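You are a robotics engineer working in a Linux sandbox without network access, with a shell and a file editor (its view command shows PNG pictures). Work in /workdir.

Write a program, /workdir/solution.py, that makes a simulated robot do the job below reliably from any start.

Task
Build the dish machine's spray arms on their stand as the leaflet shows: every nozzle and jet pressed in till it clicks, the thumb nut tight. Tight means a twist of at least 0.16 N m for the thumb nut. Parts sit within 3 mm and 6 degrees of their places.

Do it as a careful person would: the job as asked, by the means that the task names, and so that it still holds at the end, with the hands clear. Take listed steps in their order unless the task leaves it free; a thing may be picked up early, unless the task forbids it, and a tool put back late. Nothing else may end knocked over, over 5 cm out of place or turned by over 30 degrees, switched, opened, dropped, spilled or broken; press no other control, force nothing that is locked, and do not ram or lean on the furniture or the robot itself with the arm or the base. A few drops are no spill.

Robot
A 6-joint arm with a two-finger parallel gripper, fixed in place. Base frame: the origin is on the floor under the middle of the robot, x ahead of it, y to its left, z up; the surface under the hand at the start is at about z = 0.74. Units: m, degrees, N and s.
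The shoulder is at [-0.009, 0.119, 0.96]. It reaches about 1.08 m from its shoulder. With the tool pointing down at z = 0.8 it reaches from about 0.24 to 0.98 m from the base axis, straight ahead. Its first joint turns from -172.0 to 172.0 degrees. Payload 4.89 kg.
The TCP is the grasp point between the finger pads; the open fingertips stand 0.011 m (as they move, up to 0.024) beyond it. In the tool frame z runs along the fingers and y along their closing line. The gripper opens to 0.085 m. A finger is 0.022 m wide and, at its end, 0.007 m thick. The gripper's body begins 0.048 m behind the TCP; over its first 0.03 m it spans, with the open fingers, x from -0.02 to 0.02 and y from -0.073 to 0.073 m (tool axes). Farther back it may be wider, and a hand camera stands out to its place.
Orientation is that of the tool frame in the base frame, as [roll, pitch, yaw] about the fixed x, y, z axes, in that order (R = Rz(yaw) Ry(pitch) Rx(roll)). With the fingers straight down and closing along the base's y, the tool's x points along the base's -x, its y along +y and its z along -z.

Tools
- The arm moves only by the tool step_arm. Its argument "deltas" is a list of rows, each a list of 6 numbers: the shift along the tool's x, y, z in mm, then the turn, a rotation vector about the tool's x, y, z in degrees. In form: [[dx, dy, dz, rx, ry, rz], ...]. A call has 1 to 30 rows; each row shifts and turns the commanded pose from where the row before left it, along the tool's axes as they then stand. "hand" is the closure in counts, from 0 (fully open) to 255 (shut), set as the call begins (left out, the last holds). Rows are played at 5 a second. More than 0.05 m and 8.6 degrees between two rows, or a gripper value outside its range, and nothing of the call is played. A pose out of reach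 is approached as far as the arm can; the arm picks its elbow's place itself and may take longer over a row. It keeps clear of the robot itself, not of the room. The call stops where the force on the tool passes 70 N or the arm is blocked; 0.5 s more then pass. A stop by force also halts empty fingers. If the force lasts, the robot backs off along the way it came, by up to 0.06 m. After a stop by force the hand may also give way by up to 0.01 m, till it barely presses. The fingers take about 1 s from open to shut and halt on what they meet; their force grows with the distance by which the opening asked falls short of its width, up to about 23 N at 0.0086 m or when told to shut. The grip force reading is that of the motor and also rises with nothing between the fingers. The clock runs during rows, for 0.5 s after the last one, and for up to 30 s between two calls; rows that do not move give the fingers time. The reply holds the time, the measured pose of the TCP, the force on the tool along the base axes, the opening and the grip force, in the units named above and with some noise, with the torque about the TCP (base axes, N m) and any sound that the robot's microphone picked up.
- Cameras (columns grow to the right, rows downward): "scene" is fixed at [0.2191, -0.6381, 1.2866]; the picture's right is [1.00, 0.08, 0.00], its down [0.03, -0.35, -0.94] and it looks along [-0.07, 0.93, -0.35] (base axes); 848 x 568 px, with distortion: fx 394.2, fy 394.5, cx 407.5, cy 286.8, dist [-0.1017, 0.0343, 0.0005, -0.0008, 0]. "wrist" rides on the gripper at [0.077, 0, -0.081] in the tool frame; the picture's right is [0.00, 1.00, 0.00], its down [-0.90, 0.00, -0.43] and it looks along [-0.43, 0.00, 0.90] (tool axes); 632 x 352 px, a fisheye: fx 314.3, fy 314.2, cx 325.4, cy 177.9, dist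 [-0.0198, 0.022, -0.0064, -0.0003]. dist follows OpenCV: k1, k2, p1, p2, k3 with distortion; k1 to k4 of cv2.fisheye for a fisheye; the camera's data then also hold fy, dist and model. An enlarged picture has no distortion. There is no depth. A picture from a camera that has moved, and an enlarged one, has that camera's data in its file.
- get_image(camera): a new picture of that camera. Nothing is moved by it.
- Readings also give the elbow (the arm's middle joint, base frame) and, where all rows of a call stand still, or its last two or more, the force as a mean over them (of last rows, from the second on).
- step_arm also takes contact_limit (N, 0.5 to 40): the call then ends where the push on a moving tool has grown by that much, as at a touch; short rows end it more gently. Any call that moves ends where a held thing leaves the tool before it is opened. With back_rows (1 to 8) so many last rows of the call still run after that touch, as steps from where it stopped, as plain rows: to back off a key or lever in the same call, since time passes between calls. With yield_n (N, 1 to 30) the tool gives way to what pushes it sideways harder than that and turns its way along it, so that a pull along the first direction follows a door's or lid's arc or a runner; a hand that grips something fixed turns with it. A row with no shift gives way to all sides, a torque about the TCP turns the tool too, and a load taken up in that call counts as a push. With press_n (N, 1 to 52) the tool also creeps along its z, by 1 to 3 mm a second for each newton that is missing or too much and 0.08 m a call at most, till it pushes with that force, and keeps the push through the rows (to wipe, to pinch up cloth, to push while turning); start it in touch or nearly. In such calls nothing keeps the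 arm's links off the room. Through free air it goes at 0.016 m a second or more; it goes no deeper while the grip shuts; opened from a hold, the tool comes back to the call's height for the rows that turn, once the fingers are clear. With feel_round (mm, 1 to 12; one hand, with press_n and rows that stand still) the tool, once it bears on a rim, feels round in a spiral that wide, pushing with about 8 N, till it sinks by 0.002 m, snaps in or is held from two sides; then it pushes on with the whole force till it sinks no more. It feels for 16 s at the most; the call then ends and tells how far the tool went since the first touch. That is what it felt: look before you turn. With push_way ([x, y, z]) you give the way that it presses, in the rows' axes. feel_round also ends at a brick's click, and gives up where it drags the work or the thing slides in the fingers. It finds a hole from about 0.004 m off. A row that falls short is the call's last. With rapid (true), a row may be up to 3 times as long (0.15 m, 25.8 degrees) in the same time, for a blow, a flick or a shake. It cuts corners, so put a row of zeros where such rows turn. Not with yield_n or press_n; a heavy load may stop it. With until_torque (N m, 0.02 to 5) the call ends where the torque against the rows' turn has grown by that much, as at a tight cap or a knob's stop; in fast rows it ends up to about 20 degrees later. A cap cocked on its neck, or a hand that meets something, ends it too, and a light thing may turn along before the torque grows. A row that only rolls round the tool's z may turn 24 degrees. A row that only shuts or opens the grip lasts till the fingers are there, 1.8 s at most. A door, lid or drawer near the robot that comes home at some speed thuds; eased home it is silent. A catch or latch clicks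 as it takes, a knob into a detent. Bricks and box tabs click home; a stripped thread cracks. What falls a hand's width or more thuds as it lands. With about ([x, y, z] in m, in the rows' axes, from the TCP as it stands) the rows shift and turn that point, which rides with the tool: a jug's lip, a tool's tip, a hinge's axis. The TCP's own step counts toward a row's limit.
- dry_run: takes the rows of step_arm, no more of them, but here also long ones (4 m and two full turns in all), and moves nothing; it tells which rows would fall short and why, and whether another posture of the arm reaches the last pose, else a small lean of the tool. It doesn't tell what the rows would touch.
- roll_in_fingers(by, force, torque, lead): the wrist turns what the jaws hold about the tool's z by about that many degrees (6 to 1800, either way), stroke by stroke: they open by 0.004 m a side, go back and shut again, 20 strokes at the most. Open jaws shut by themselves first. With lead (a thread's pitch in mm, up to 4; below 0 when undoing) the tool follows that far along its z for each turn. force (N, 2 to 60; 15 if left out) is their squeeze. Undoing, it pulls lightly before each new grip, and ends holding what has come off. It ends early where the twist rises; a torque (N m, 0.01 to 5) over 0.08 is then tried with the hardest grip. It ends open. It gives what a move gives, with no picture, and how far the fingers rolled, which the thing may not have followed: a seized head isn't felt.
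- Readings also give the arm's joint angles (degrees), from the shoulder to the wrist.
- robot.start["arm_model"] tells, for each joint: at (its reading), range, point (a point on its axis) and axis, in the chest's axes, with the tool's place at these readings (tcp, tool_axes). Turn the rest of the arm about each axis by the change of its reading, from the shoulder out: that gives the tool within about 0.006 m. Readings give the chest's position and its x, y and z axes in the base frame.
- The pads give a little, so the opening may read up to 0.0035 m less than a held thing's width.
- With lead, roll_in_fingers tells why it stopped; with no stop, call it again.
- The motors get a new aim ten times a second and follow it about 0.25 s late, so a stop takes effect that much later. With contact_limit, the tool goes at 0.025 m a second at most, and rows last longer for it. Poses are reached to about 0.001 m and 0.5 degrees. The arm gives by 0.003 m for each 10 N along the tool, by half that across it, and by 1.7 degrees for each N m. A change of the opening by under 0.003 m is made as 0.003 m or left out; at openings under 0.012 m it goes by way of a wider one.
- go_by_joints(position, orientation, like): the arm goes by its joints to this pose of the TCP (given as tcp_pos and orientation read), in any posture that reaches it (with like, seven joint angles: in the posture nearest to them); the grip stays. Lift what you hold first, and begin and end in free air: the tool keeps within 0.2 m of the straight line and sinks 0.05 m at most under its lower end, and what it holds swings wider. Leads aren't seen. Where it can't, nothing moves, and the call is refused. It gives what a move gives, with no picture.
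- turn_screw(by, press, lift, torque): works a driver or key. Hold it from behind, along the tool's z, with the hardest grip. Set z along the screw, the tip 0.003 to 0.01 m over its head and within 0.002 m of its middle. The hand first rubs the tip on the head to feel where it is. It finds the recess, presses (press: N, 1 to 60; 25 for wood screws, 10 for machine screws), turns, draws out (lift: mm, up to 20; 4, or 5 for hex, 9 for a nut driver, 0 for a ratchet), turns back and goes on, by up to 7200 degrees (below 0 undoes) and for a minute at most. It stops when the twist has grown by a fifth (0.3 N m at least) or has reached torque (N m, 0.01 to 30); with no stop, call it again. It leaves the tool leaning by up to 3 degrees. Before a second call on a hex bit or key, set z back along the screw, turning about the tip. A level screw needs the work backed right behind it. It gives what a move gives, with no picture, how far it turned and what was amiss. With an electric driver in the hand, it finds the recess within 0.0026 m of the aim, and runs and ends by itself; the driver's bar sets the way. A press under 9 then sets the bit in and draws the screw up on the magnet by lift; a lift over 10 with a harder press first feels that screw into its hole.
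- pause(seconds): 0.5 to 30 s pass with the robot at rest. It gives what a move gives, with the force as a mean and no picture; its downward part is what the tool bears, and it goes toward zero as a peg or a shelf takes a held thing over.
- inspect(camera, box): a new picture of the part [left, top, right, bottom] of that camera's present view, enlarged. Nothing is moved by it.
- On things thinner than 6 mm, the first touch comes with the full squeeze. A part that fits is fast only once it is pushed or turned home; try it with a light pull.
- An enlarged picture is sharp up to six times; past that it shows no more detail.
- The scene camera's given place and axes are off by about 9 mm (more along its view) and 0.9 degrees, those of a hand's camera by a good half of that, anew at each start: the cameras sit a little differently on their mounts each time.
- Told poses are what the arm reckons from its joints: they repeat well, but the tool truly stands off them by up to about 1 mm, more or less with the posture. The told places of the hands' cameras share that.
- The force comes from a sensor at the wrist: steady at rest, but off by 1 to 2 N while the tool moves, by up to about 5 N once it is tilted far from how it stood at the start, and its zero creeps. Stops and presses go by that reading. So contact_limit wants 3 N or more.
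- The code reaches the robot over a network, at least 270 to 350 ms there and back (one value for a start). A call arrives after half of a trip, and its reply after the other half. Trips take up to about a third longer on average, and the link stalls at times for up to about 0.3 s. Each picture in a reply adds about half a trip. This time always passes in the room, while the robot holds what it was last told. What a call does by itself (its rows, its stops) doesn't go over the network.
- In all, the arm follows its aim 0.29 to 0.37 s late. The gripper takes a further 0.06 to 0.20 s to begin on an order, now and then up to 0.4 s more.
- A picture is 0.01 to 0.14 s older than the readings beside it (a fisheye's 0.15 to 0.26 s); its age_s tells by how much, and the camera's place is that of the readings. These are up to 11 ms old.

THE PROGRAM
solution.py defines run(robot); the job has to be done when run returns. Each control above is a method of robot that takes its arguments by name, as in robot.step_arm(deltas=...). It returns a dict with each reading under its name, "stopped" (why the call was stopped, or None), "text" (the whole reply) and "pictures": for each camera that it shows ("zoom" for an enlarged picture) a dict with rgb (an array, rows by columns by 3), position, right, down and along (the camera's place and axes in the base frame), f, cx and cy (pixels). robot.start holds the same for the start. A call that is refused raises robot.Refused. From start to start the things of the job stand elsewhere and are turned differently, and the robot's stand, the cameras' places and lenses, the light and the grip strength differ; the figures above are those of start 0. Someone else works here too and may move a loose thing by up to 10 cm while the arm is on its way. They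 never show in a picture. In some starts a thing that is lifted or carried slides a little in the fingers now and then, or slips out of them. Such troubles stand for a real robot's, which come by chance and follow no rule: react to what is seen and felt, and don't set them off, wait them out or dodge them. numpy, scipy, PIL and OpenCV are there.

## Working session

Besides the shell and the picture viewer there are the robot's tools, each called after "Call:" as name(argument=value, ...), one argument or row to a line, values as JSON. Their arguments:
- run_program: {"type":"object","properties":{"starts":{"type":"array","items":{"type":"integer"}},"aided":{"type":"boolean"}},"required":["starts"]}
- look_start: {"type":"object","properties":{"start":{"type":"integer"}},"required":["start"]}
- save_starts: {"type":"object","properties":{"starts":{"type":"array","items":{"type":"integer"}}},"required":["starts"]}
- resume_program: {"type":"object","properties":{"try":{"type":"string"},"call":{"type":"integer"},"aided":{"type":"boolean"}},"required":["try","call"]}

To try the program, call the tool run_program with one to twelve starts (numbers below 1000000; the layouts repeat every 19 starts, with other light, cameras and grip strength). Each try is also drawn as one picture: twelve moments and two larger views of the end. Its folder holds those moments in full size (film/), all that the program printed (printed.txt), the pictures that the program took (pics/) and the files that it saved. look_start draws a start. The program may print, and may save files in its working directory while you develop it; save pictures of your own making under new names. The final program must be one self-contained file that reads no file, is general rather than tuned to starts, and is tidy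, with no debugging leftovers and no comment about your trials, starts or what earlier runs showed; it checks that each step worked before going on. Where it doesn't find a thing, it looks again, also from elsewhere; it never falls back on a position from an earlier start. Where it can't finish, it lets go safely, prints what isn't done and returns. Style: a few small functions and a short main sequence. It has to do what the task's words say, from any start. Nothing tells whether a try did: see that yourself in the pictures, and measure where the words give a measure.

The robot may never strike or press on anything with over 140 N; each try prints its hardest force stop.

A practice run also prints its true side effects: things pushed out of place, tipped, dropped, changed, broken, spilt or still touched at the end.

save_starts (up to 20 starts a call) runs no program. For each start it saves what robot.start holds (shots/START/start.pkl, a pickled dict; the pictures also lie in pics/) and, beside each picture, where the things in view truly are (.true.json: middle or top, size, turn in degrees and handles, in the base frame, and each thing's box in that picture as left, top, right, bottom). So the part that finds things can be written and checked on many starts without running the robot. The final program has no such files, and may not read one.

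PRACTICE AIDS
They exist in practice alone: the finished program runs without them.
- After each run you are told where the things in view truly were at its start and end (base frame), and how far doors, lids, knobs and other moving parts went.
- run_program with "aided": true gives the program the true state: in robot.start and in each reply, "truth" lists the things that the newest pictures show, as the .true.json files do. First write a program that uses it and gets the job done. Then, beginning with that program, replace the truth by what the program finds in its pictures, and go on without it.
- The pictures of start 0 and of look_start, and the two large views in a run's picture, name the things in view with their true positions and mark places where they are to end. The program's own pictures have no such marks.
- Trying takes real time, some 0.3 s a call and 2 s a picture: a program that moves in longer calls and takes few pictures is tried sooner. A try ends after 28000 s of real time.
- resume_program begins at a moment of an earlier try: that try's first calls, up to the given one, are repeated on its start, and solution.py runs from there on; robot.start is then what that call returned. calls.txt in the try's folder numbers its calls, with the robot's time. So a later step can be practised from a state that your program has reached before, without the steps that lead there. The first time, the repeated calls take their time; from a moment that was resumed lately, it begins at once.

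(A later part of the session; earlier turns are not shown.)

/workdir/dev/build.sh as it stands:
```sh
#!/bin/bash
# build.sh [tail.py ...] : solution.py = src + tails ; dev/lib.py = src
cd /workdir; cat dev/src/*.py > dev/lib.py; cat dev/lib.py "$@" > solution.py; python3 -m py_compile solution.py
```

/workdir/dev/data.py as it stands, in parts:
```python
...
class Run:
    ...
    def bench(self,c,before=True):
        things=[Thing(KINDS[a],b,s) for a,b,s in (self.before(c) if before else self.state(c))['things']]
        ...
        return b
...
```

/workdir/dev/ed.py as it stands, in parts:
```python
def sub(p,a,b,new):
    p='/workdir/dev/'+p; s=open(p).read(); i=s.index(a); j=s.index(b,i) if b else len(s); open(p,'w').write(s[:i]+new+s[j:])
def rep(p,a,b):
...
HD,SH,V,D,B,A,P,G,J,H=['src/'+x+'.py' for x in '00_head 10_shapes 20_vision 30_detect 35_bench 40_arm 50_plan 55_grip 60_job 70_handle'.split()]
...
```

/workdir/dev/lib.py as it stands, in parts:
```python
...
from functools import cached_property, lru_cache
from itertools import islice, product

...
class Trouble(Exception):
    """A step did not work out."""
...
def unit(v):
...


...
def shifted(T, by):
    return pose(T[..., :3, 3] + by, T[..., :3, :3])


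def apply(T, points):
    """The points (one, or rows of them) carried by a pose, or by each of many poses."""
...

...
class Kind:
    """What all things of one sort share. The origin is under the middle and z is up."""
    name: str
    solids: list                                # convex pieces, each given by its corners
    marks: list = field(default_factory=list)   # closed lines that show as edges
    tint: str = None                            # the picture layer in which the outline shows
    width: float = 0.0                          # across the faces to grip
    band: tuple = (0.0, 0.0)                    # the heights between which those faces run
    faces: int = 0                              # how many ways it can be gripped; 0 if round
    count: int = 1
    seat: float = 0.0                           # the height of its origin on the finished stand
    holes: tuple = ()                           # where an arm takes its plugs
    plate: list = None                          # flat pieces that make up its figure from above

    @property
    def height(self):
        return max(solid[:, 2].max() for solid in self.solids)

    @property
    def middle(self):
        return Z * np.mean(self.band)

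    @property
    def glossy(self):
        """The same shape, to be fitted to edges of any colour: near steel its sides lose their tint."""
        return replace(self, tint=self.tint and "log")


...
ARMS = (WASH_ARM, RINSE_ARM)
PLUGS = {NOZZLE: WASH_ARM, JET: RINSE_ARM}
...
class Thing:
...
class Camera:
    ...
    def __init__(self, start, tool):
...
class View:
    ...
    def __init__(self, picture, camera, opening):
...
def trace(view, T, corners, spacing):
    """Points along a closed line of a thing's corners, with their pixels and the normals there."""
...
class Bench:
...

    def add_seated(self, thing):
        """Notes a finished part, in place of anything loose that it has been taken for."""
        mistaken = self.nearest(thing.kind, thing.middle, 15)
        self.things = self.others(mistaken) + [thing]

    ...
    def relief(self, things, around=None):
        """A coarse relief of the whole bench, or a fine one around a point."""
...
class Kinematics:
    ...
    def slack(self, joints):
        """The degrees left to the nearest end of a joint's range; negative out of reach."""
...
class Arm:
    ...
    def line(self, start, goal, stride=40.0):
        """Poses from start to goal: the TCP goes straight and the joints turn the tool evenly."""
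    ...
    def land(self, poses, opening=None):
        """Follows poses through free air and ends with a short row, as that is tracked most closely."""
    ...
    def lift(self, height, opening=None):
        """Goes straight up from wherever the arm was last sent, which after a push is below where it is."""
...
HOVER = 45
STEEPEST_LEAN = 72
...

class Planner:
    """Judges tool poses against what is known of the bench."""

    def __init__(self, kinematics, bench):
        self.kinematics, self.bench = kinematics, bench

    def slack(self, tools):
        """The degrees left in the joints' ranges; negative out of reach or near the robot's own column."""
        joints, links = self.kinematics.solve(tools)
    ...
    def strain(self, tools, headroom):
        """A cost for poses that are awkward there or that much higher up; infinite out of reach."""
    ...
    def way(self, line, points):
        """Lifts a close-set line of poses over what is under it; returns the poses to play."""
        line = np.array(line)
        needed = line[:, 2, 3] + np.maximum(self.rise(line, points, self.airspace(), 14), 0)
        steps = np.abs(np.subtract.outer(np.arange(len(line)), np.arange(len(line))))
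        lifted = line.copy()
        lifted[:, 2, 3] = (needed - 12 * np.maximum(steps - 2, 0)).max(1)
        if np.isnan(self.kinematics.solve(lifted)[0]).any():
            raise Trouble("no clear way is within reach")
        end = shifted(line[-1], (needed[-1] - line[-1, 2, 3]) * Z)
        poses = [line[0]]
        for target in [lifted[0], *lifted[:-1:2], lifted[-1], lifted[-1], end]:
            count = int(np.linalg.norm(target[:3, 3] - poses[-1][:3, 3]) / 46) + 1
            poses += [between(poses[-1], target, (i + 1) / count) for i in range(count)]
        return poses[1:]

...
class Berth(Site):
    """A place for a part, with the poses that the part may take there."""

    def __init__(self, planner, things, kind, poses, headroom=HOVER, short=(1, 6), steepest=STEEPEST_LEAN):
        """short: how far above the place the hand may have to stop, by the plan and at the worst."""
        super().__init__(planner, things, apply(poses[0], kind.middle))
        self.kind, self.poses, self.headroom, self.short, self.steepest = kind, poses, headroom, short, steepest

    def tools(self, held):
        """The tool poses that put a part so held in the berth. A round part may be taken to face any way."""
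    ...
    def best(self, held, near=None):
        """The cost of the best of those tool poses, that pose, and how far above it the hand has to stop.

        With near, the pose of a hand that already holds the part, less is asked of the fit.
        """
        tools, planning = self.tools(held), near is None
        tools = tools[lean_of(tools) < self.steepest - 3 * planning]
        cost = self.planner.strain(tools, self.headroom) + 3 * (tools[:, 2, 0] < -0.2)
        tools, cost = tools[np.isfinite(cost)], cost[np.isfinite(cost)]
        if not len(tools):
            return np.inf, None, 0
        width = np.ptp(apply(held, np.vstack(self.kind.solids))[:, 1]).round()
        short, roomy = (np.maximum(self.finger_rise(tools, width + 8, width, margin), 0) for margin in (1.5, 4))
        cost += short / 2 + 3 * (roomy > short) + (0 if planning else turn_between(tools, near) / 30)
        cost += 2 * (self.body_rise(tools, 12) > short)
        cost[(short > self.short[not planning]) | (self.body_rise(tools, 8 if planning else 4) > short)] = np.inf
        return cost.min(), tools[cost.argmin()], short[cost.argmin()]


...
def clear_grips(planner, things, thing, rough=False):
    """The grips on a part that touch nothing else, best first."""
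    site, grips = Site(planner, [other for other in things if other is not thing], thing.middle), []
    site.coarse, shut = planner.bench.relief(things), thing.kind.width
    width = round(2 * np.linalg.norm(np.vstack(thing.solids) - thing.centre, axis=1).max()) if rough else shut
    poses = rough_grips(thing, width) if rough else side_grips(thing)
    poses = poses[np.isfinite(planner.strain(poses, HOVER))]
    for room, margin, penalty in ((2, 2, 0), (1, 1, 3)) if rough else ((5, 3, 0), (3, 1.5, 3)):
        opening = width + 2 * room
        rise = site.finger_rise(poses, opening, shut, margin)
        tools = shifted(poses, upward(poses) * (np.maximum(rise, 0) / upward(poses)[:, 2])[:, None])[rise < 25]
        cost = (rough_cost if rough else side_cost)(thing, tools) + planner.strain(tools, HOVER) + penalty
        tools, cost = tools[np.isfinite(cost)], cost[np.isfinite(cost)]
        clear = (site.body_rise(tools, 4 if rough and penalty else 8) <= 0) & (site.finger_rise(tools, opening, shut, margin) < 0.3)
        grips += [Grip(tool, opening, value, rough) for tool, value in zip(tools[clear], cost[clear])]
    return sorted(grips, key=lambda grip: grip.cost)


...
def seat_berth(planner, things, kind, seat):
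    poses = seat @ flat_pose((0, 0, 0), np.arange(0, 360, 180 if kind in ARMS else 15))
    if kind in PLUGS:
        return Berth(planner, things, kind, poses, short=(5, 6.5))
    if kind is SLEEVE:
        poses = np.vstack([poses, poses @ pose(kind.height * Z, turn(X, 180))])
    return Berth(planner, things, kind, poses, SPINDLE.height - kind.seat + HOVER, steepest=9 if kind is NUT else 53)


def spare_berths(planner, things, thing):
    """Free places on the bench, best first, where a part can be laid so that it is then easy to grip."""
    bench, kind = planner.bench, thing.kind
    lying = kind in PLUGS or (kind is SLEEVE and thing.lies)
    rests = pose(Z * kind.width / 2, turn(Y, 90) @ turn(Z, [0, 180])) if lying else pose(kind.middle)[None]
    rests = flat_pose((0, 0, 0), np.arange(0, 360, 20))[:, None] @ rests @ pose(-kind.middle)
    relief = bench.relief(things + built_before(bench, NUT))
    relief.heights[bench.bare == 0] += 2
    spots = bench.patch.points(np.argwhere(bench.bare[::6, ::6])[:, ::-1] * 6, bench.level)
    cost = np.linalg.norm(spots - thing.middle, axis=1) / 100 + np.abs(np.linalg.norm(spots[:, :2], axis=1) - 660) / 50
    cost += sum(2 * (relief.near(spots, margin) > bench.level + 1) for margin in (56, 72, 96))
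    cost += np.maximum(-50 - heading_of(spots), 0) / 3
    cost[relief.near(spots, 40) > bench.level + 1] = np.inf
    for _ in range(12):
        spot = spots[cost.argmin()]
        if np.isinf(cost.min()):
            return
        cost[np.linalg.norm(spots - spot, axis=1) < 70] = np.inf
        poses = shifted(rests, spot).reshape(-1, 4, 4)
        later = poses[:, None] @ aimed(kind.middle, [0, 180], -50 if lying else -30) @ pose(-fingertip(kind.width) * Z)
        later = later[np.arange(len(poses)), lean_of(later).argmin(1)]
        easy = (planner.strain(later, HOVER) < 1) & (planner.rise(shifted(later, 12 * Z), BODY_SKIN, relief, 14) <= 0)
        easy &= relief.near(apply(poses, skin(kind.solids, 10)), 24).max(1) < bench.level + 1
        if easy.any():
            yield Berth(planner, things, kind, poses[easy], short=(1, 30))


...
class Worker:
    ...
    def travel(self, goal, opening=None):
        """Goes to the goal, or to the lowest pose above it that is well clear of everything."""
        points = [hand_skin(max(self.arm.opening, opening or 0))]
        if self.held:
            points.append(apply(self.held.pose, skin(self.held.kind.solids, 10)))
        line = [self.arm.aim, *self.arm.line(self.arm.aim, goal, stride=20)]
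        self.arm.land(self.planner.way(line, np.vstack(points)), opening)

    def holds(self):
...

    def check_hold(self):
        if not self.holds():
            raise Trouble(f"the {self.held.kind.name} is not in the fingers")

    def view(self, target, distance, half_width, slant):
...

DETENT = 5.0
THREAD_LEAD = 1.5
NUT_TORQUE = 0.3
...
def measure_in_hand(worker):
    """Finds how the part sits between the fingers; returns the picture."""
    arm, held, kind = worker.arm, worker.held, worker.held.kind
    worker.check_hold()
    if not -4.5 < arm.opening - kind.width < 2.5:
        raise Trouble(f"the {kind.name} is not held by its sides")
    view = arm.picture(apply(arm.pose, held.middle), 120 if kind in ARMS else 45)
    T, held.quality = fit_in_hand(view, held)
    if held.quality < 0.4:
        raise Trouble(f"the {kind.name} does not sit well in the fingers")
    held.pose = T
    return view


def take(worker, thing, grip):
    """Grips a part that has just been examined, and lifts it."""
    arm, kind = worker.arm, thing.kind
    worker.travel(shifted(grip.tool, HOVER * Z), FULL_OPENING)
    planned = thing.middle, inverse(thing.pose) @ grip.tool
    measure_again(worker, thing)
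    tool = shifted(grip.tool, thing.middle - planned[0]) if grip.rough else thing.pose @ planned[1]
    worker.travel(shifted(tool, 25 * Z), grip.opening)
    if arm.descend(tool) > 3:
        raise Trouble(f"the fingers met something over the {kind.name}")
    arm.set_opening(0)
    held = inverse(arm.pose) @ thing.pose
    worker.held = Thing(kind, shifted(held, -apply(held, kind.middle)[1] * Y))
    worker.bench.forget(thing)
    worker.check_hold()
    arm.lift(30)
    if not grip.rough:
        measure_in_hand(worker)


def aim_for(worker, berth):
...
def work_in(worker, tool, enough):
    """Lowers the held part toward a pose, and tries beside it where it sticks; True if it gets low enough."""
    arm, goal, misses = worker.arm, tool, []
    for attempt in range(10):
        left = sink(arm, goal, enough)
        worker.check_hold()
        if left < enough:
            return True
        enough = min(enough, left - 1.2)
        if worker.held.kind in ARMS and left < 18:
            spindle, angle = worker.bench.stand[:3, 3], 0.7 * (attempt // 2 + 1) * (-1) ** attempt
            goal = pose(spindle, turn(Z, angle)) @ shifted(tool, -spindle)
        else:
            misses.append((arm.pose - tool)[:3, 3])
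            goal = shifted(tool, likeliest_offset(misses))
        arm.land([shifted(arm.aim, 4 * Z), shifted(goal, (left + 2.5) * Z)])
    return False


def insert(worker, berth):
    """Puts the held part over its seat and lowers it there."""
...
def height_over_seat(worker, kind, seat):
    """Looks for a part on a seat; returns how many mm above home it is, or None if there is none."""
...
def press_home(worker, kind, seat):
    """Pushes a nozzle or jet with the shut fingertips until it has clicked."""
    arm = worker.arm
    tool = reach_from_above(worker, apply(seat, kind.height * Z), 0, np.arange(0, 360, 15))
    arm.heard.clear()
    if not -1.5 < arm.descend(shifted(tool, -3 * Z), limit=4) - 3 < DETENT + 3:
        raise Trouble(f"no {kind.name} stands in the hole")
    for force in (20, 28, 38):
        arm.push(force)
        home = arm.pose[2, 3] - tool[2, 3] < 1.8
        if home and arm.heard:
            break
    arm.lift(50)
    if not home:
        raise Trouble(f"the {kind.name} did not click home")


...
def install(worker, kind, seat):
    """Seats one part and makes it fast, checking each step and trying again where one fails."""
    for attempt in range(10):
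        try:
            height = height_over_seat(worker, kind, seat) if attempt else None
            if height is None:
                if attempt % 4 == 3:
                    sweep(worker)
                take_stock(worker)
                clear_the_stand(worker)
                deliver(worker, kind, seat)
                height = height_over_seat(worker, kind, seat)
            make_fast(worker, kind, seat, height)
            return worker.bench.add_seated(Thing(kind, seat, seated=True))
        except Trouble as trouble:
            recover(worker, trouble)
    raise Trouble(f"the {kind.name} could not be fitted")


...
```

View /workdir/v/a.png

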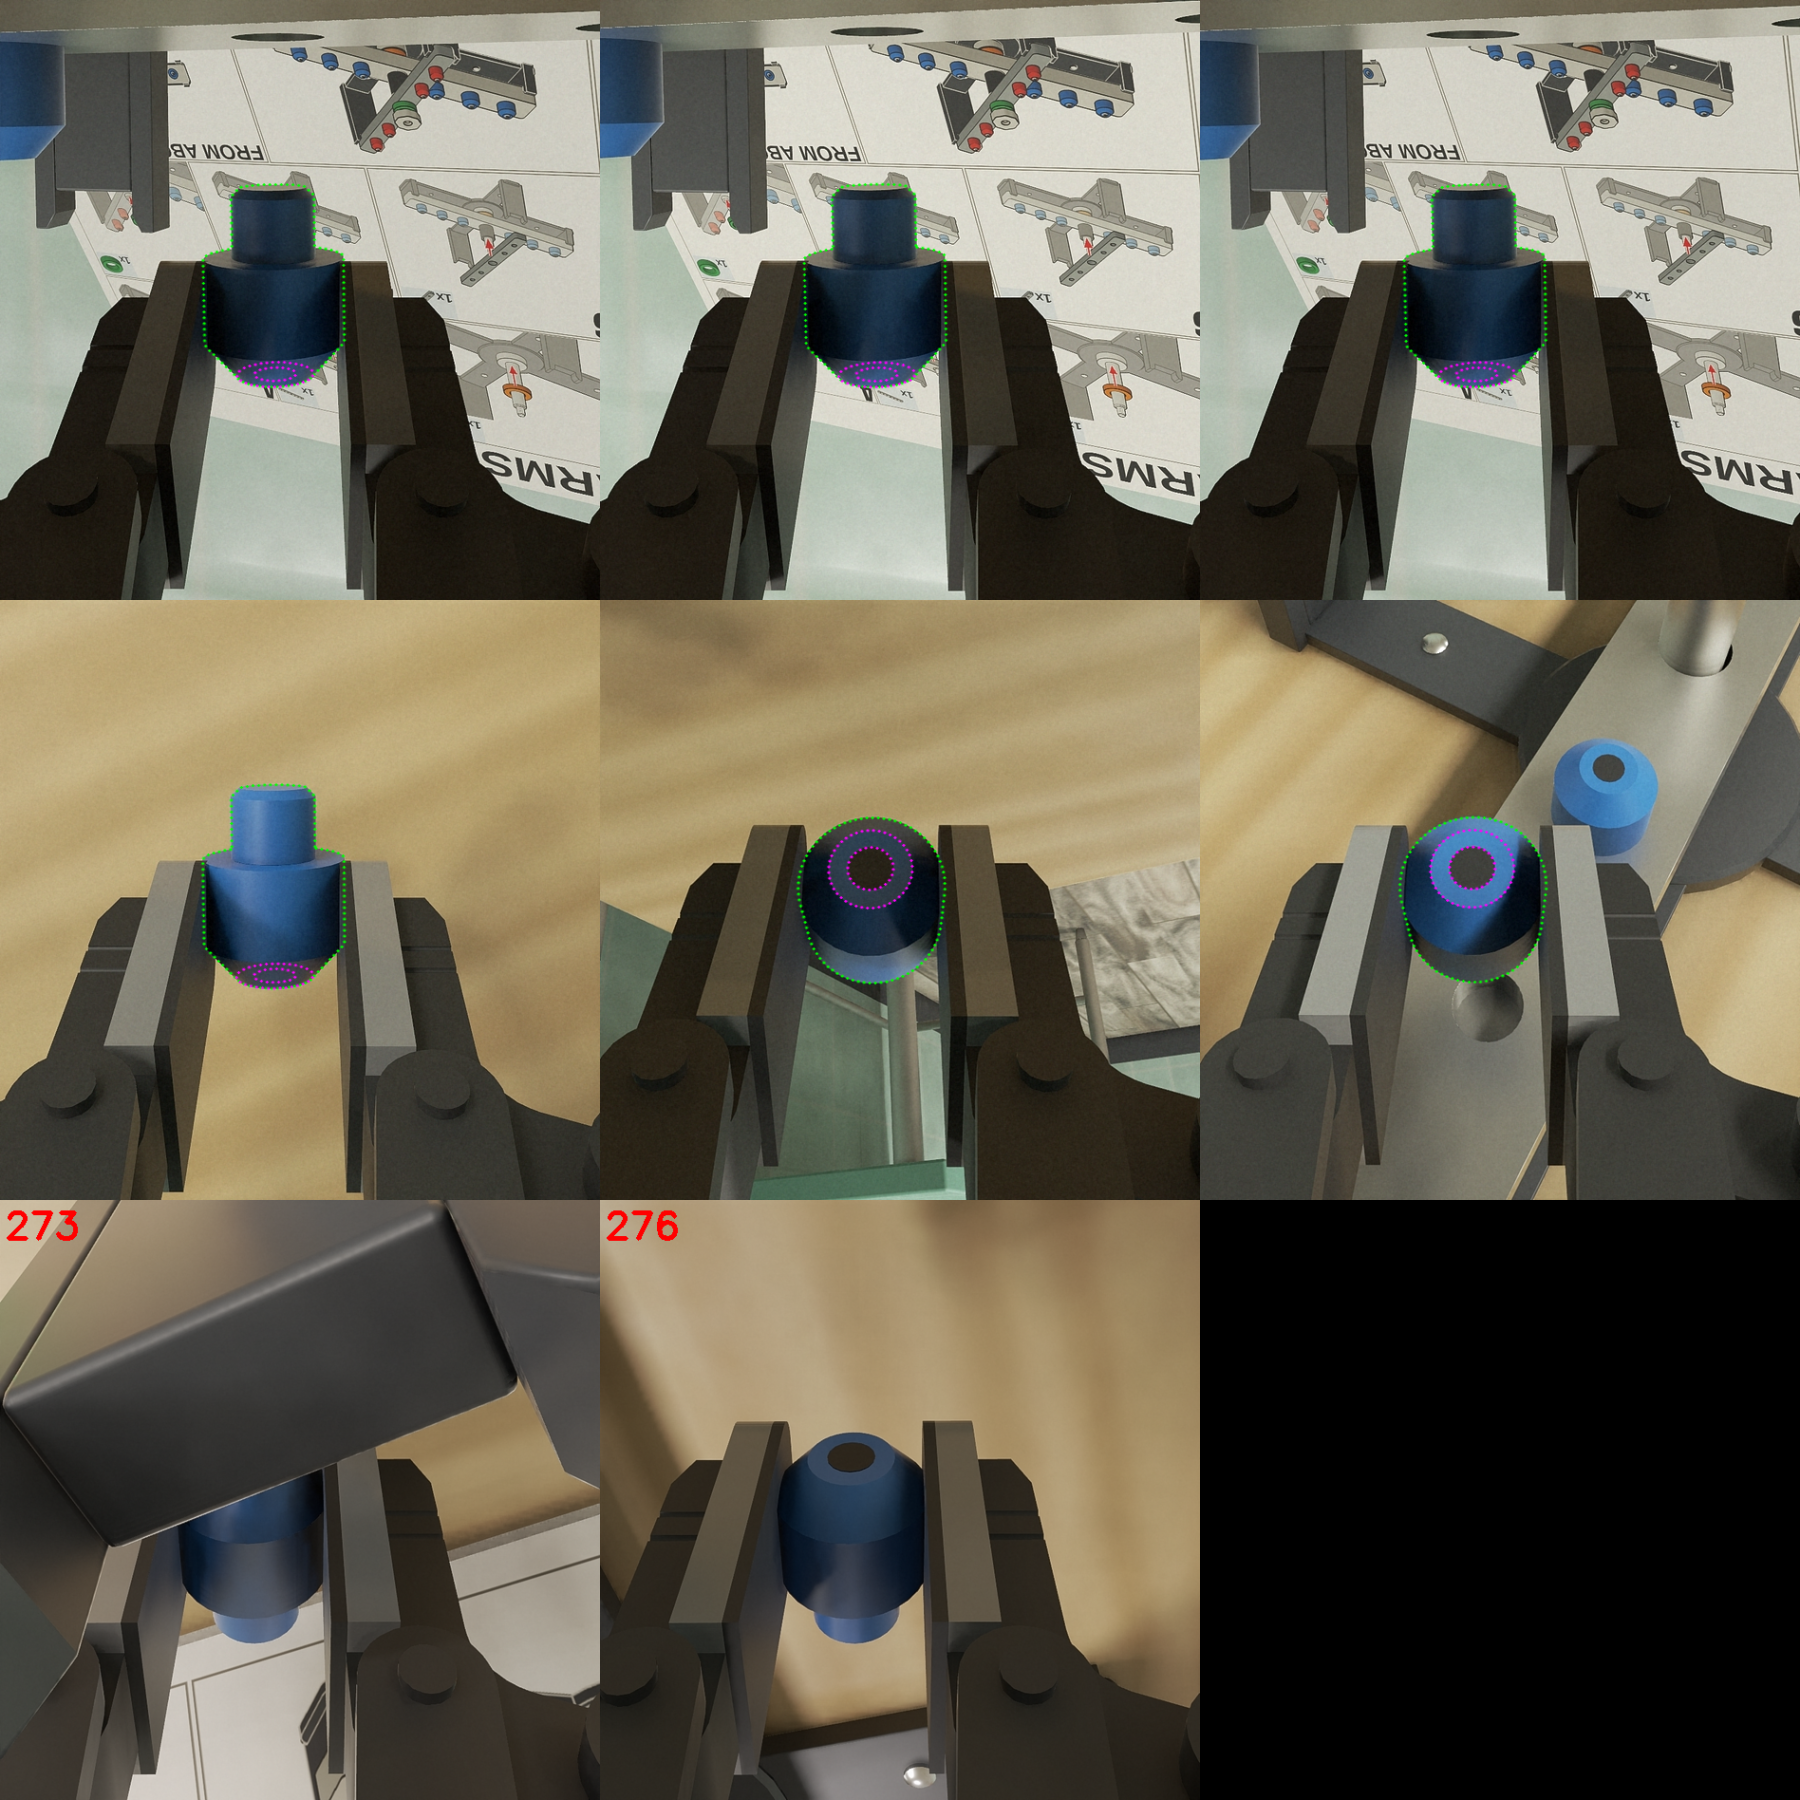

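```bash
cd /workdir/dev && cat ed.py && cat > /tmp/e.py <<'E'
import sys; sys.path.insert(0,'/workdir/dev')
from ed import *
rep(SH,'''    @property
    def top(self):
        return max(solid[:, 2].max() for solid in self.solids)
''','''    @property
    def top(self):
        return np.vstack(self.solids)[:, 2].max()

    @property
    def bottom(self):
        return np.vstack(self.solids)[:, 2].min()
''')
rep(G,'''    site.coarse, shut = planner.bench.relief(things), thing.kind.width
''','''    site.coarse, shut = planner.bench.relief(things), thing.kind.width
    site.fine.heights = np.maximum(site.fine.heights, thing.bottom)
''')
rep(G,"short=(1, 30))","short=(4, 30))")
rep(G,'''        cost = self.planner.strain(tools, self.headroom) + 3 * (tools[:, 2, 0] < -0.2)
''','''        camera_low = tools[:, 2, 0] < -0.3
        cost = self.planner.strain(tools, self.headroom) + np.where(camera_low, self.blind if planning else 3, 0)
''')
rep(G,'''    def __init__(self, planner, things, kind, poses, headroom=HOVER, short=(1, 6), steepest=STEEPEST_LEAN):
        """short: how far above the place the hand may have to stop, by the plan and at the worst."""
        super().__init__(planner, things, apply(poses[0], kind.middle))
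        self.kind, self.poses, self.headroom, self.short, self.steepest = kind, poses, headroom, short, steepest
''','''    def __init__(self, planner, things, kind, poses, headroom=HOVER, short=(1, 6), steepest=STEEPEST_LEAN, blind=3):
        """short: how far above the place the hand may have to stop, by the plan and at the worst.

        blind: the cost of having the camera on the low side, from where it sees the place edge on.
        """
        super().__init__(planner, things, apply(poses[0], kind.middle))
        self.kind, self.poses, self.headroom = kind, poses, headroom
        self.short, self.steepest, self.blind = short, steepest, blind
''')
rep(G,"return Berth(planner, things, kind, poses, short=(5, 6.5))","return Berth(planner, things, kind, poses, short=(5, 6.5), blind=np.inf)")
rep(J,'''        line = [self.arm.aim, *self.arm.line(self.arm.aim, goal, stride=20)]
        self.arm.land(self.planner.way(line, np.vstack(points)), opening)
''','''        self.arm.land(self.route(goal, np.vstack(points)), opening)

    def route(self, goal, points):
        """The poses to play: straight to the goal or, where that is out of reach, by way of the easy middle range."""
        start = self.arm.aim
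        for pull in (0, 60, 150, 300):
            stops = [start, drawn_in(start, pull), drawn_in(goal, pull), goal] if pull else [start, goal]
            with suppress(Trouble):
                legs = [self.arm.line(first, last, stride=20) for first, last in zip(stops, stops[1:])]
                return self.planner.way([start, *chain(*legs)], points)
        raise Trouble("no clear way is within reach")
''')
rep(P,'''class Planner:''','''def drawn_in(tool, most):
    """The pose shifted by at most that much toward a distance from the base at which the arm moves freely."""
    outward = tool[:3, 3] * [1, 1, 0]
    return shifted(tool, unit(outward) * np.clip(560 - np.linalg.norm(outward), -most, most))


class Planner:''')
rep(P,'''            raise Trouble("no clear way is within reach")''','''            raise Trouble("the way is out of reach")''')
rep(HD,"from itertools import islice, product","from itertools import chain, islice, product")
rep(H,'''    arm.lift(30)
    if worker.holds():
        for berth''','''    if worker.planner.slack(shifted(arm.aim, 35 * Z)) > 3:
        arm.lift(30)
    if worker.holds():
        for berth''')
rep(H,'''    worker.check_hold()
    if not -4.5 < arm.opening - kind.width < 2.5:
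        raise Trouble(f"the {kind.name} is not held by its sides")
    view =''','''    worker.check_hold(by_its_sides=True)
    view =''')
rep(H,'''    arm.lift(30)
    if not grip.rough:
        measure_in_hand(worker)
''','''    arm.lift(30)
    worker.check_hold(by_its_sides=not grip.rough)
    if kind in ARMS:
        measure_in_hand(worker)
''')
rep(J,'''    def check_hold(self):
        if not self.holds():
            raise Trouble(f"the {self.held.kind.name} is not in the fingers")
''','''    def check_hold(self, by_its_sides=False):
        if not self.holds():
            raise Trouble(f"the {self.held.kind.name} is not in the fingers")
        if by_its_sides and not -4.5 < self.arm.opening - self.held.kind.width < 2.5:
            raise Trouble(f"the {self.held.kind.name} is not held by its sides")
''')
rep(H,"DETENT = 5.0\n","")
rep(H,"limit=4) - 3 < DETENT + 3:","limit=4) - 3 < kind.band[0] + 1:")
rep(H,'''    for attempt in range(10):
        try:
            height = height_over_seat(worker, kind, seat) if attempt else None
            if height is None:
''','''    stuck = 0
    for attempt in range(12):
        try:
            height = height_over_seat(worker, kind, seat) if attempt else None
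            stuck = 0 if height is None else stuck + 1
            if stuck > 2 and kind not in ARMS:
                worker.bench.add(Thing(kind, shifted(seat, height * Z)))
                height = None
            if height is None:
''')
rep(H,"worker.bench.add_seated(","worker.bench.add(")
rep(B,'''    def add_seated(self, thing):
        """Notes a finished part, in place of anything loose that it has been taken for."""''','''    def add(self, thing):
        """Notes a part, in place of anything loose that it has been taken for."""''')
E
python3 /tmp/e.py && cd .. && dev/build.sh dev/tails/log.py dev/tails/trace.py
```

```text
def sub(p,a,b,new):
    p='/workdir/dev/'+p; s=open(p).read(); i=s.index(a); j=s.index(b,i) if b else len(s); open(p,'w').write(s[:i]+new+s[j:])
def rep(p,a,b):
    p='/workdir/dev/'+p; s=open(p).read(); assert a in s,a; open(p,'w').write(s.replace(a,b))
HD,SH,V,D,B,A,P,G,J,H=['src/'+x+'.py' for x in '00_head 10_shapes 20_vision 30_detect 35_bench 40_arm 50_plan 55_grip 60_job 70_handle'.split()]
T='tails/trace.py'
```

```bash
cd /workdir/dev && python3 - <<'E'
from ed import *
rep(H,"if stuck > 2 and kind not in ARMS:","if stuck > 2 and kind in PLUGS:")
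E
cd .. && dev/build.sh dev/tails/log.py dev/tails/trace.py; cat > dev/tr.sh <<'E'
#!/bin/bash
# tr.sh NNN : the retries of each start of a run
for d in /workdir/runs/$1_start*; do echo "== $(basename $d) $(grep -c DONE $d/trace.txt)"; grep -n "^Trying\|^Stopped\|Traceback\|thud\|work_in -> False" $d/trace.txt | cut -c1-110; done
E
chmod +x dev/tr.sh
```

```text
(no output)
```

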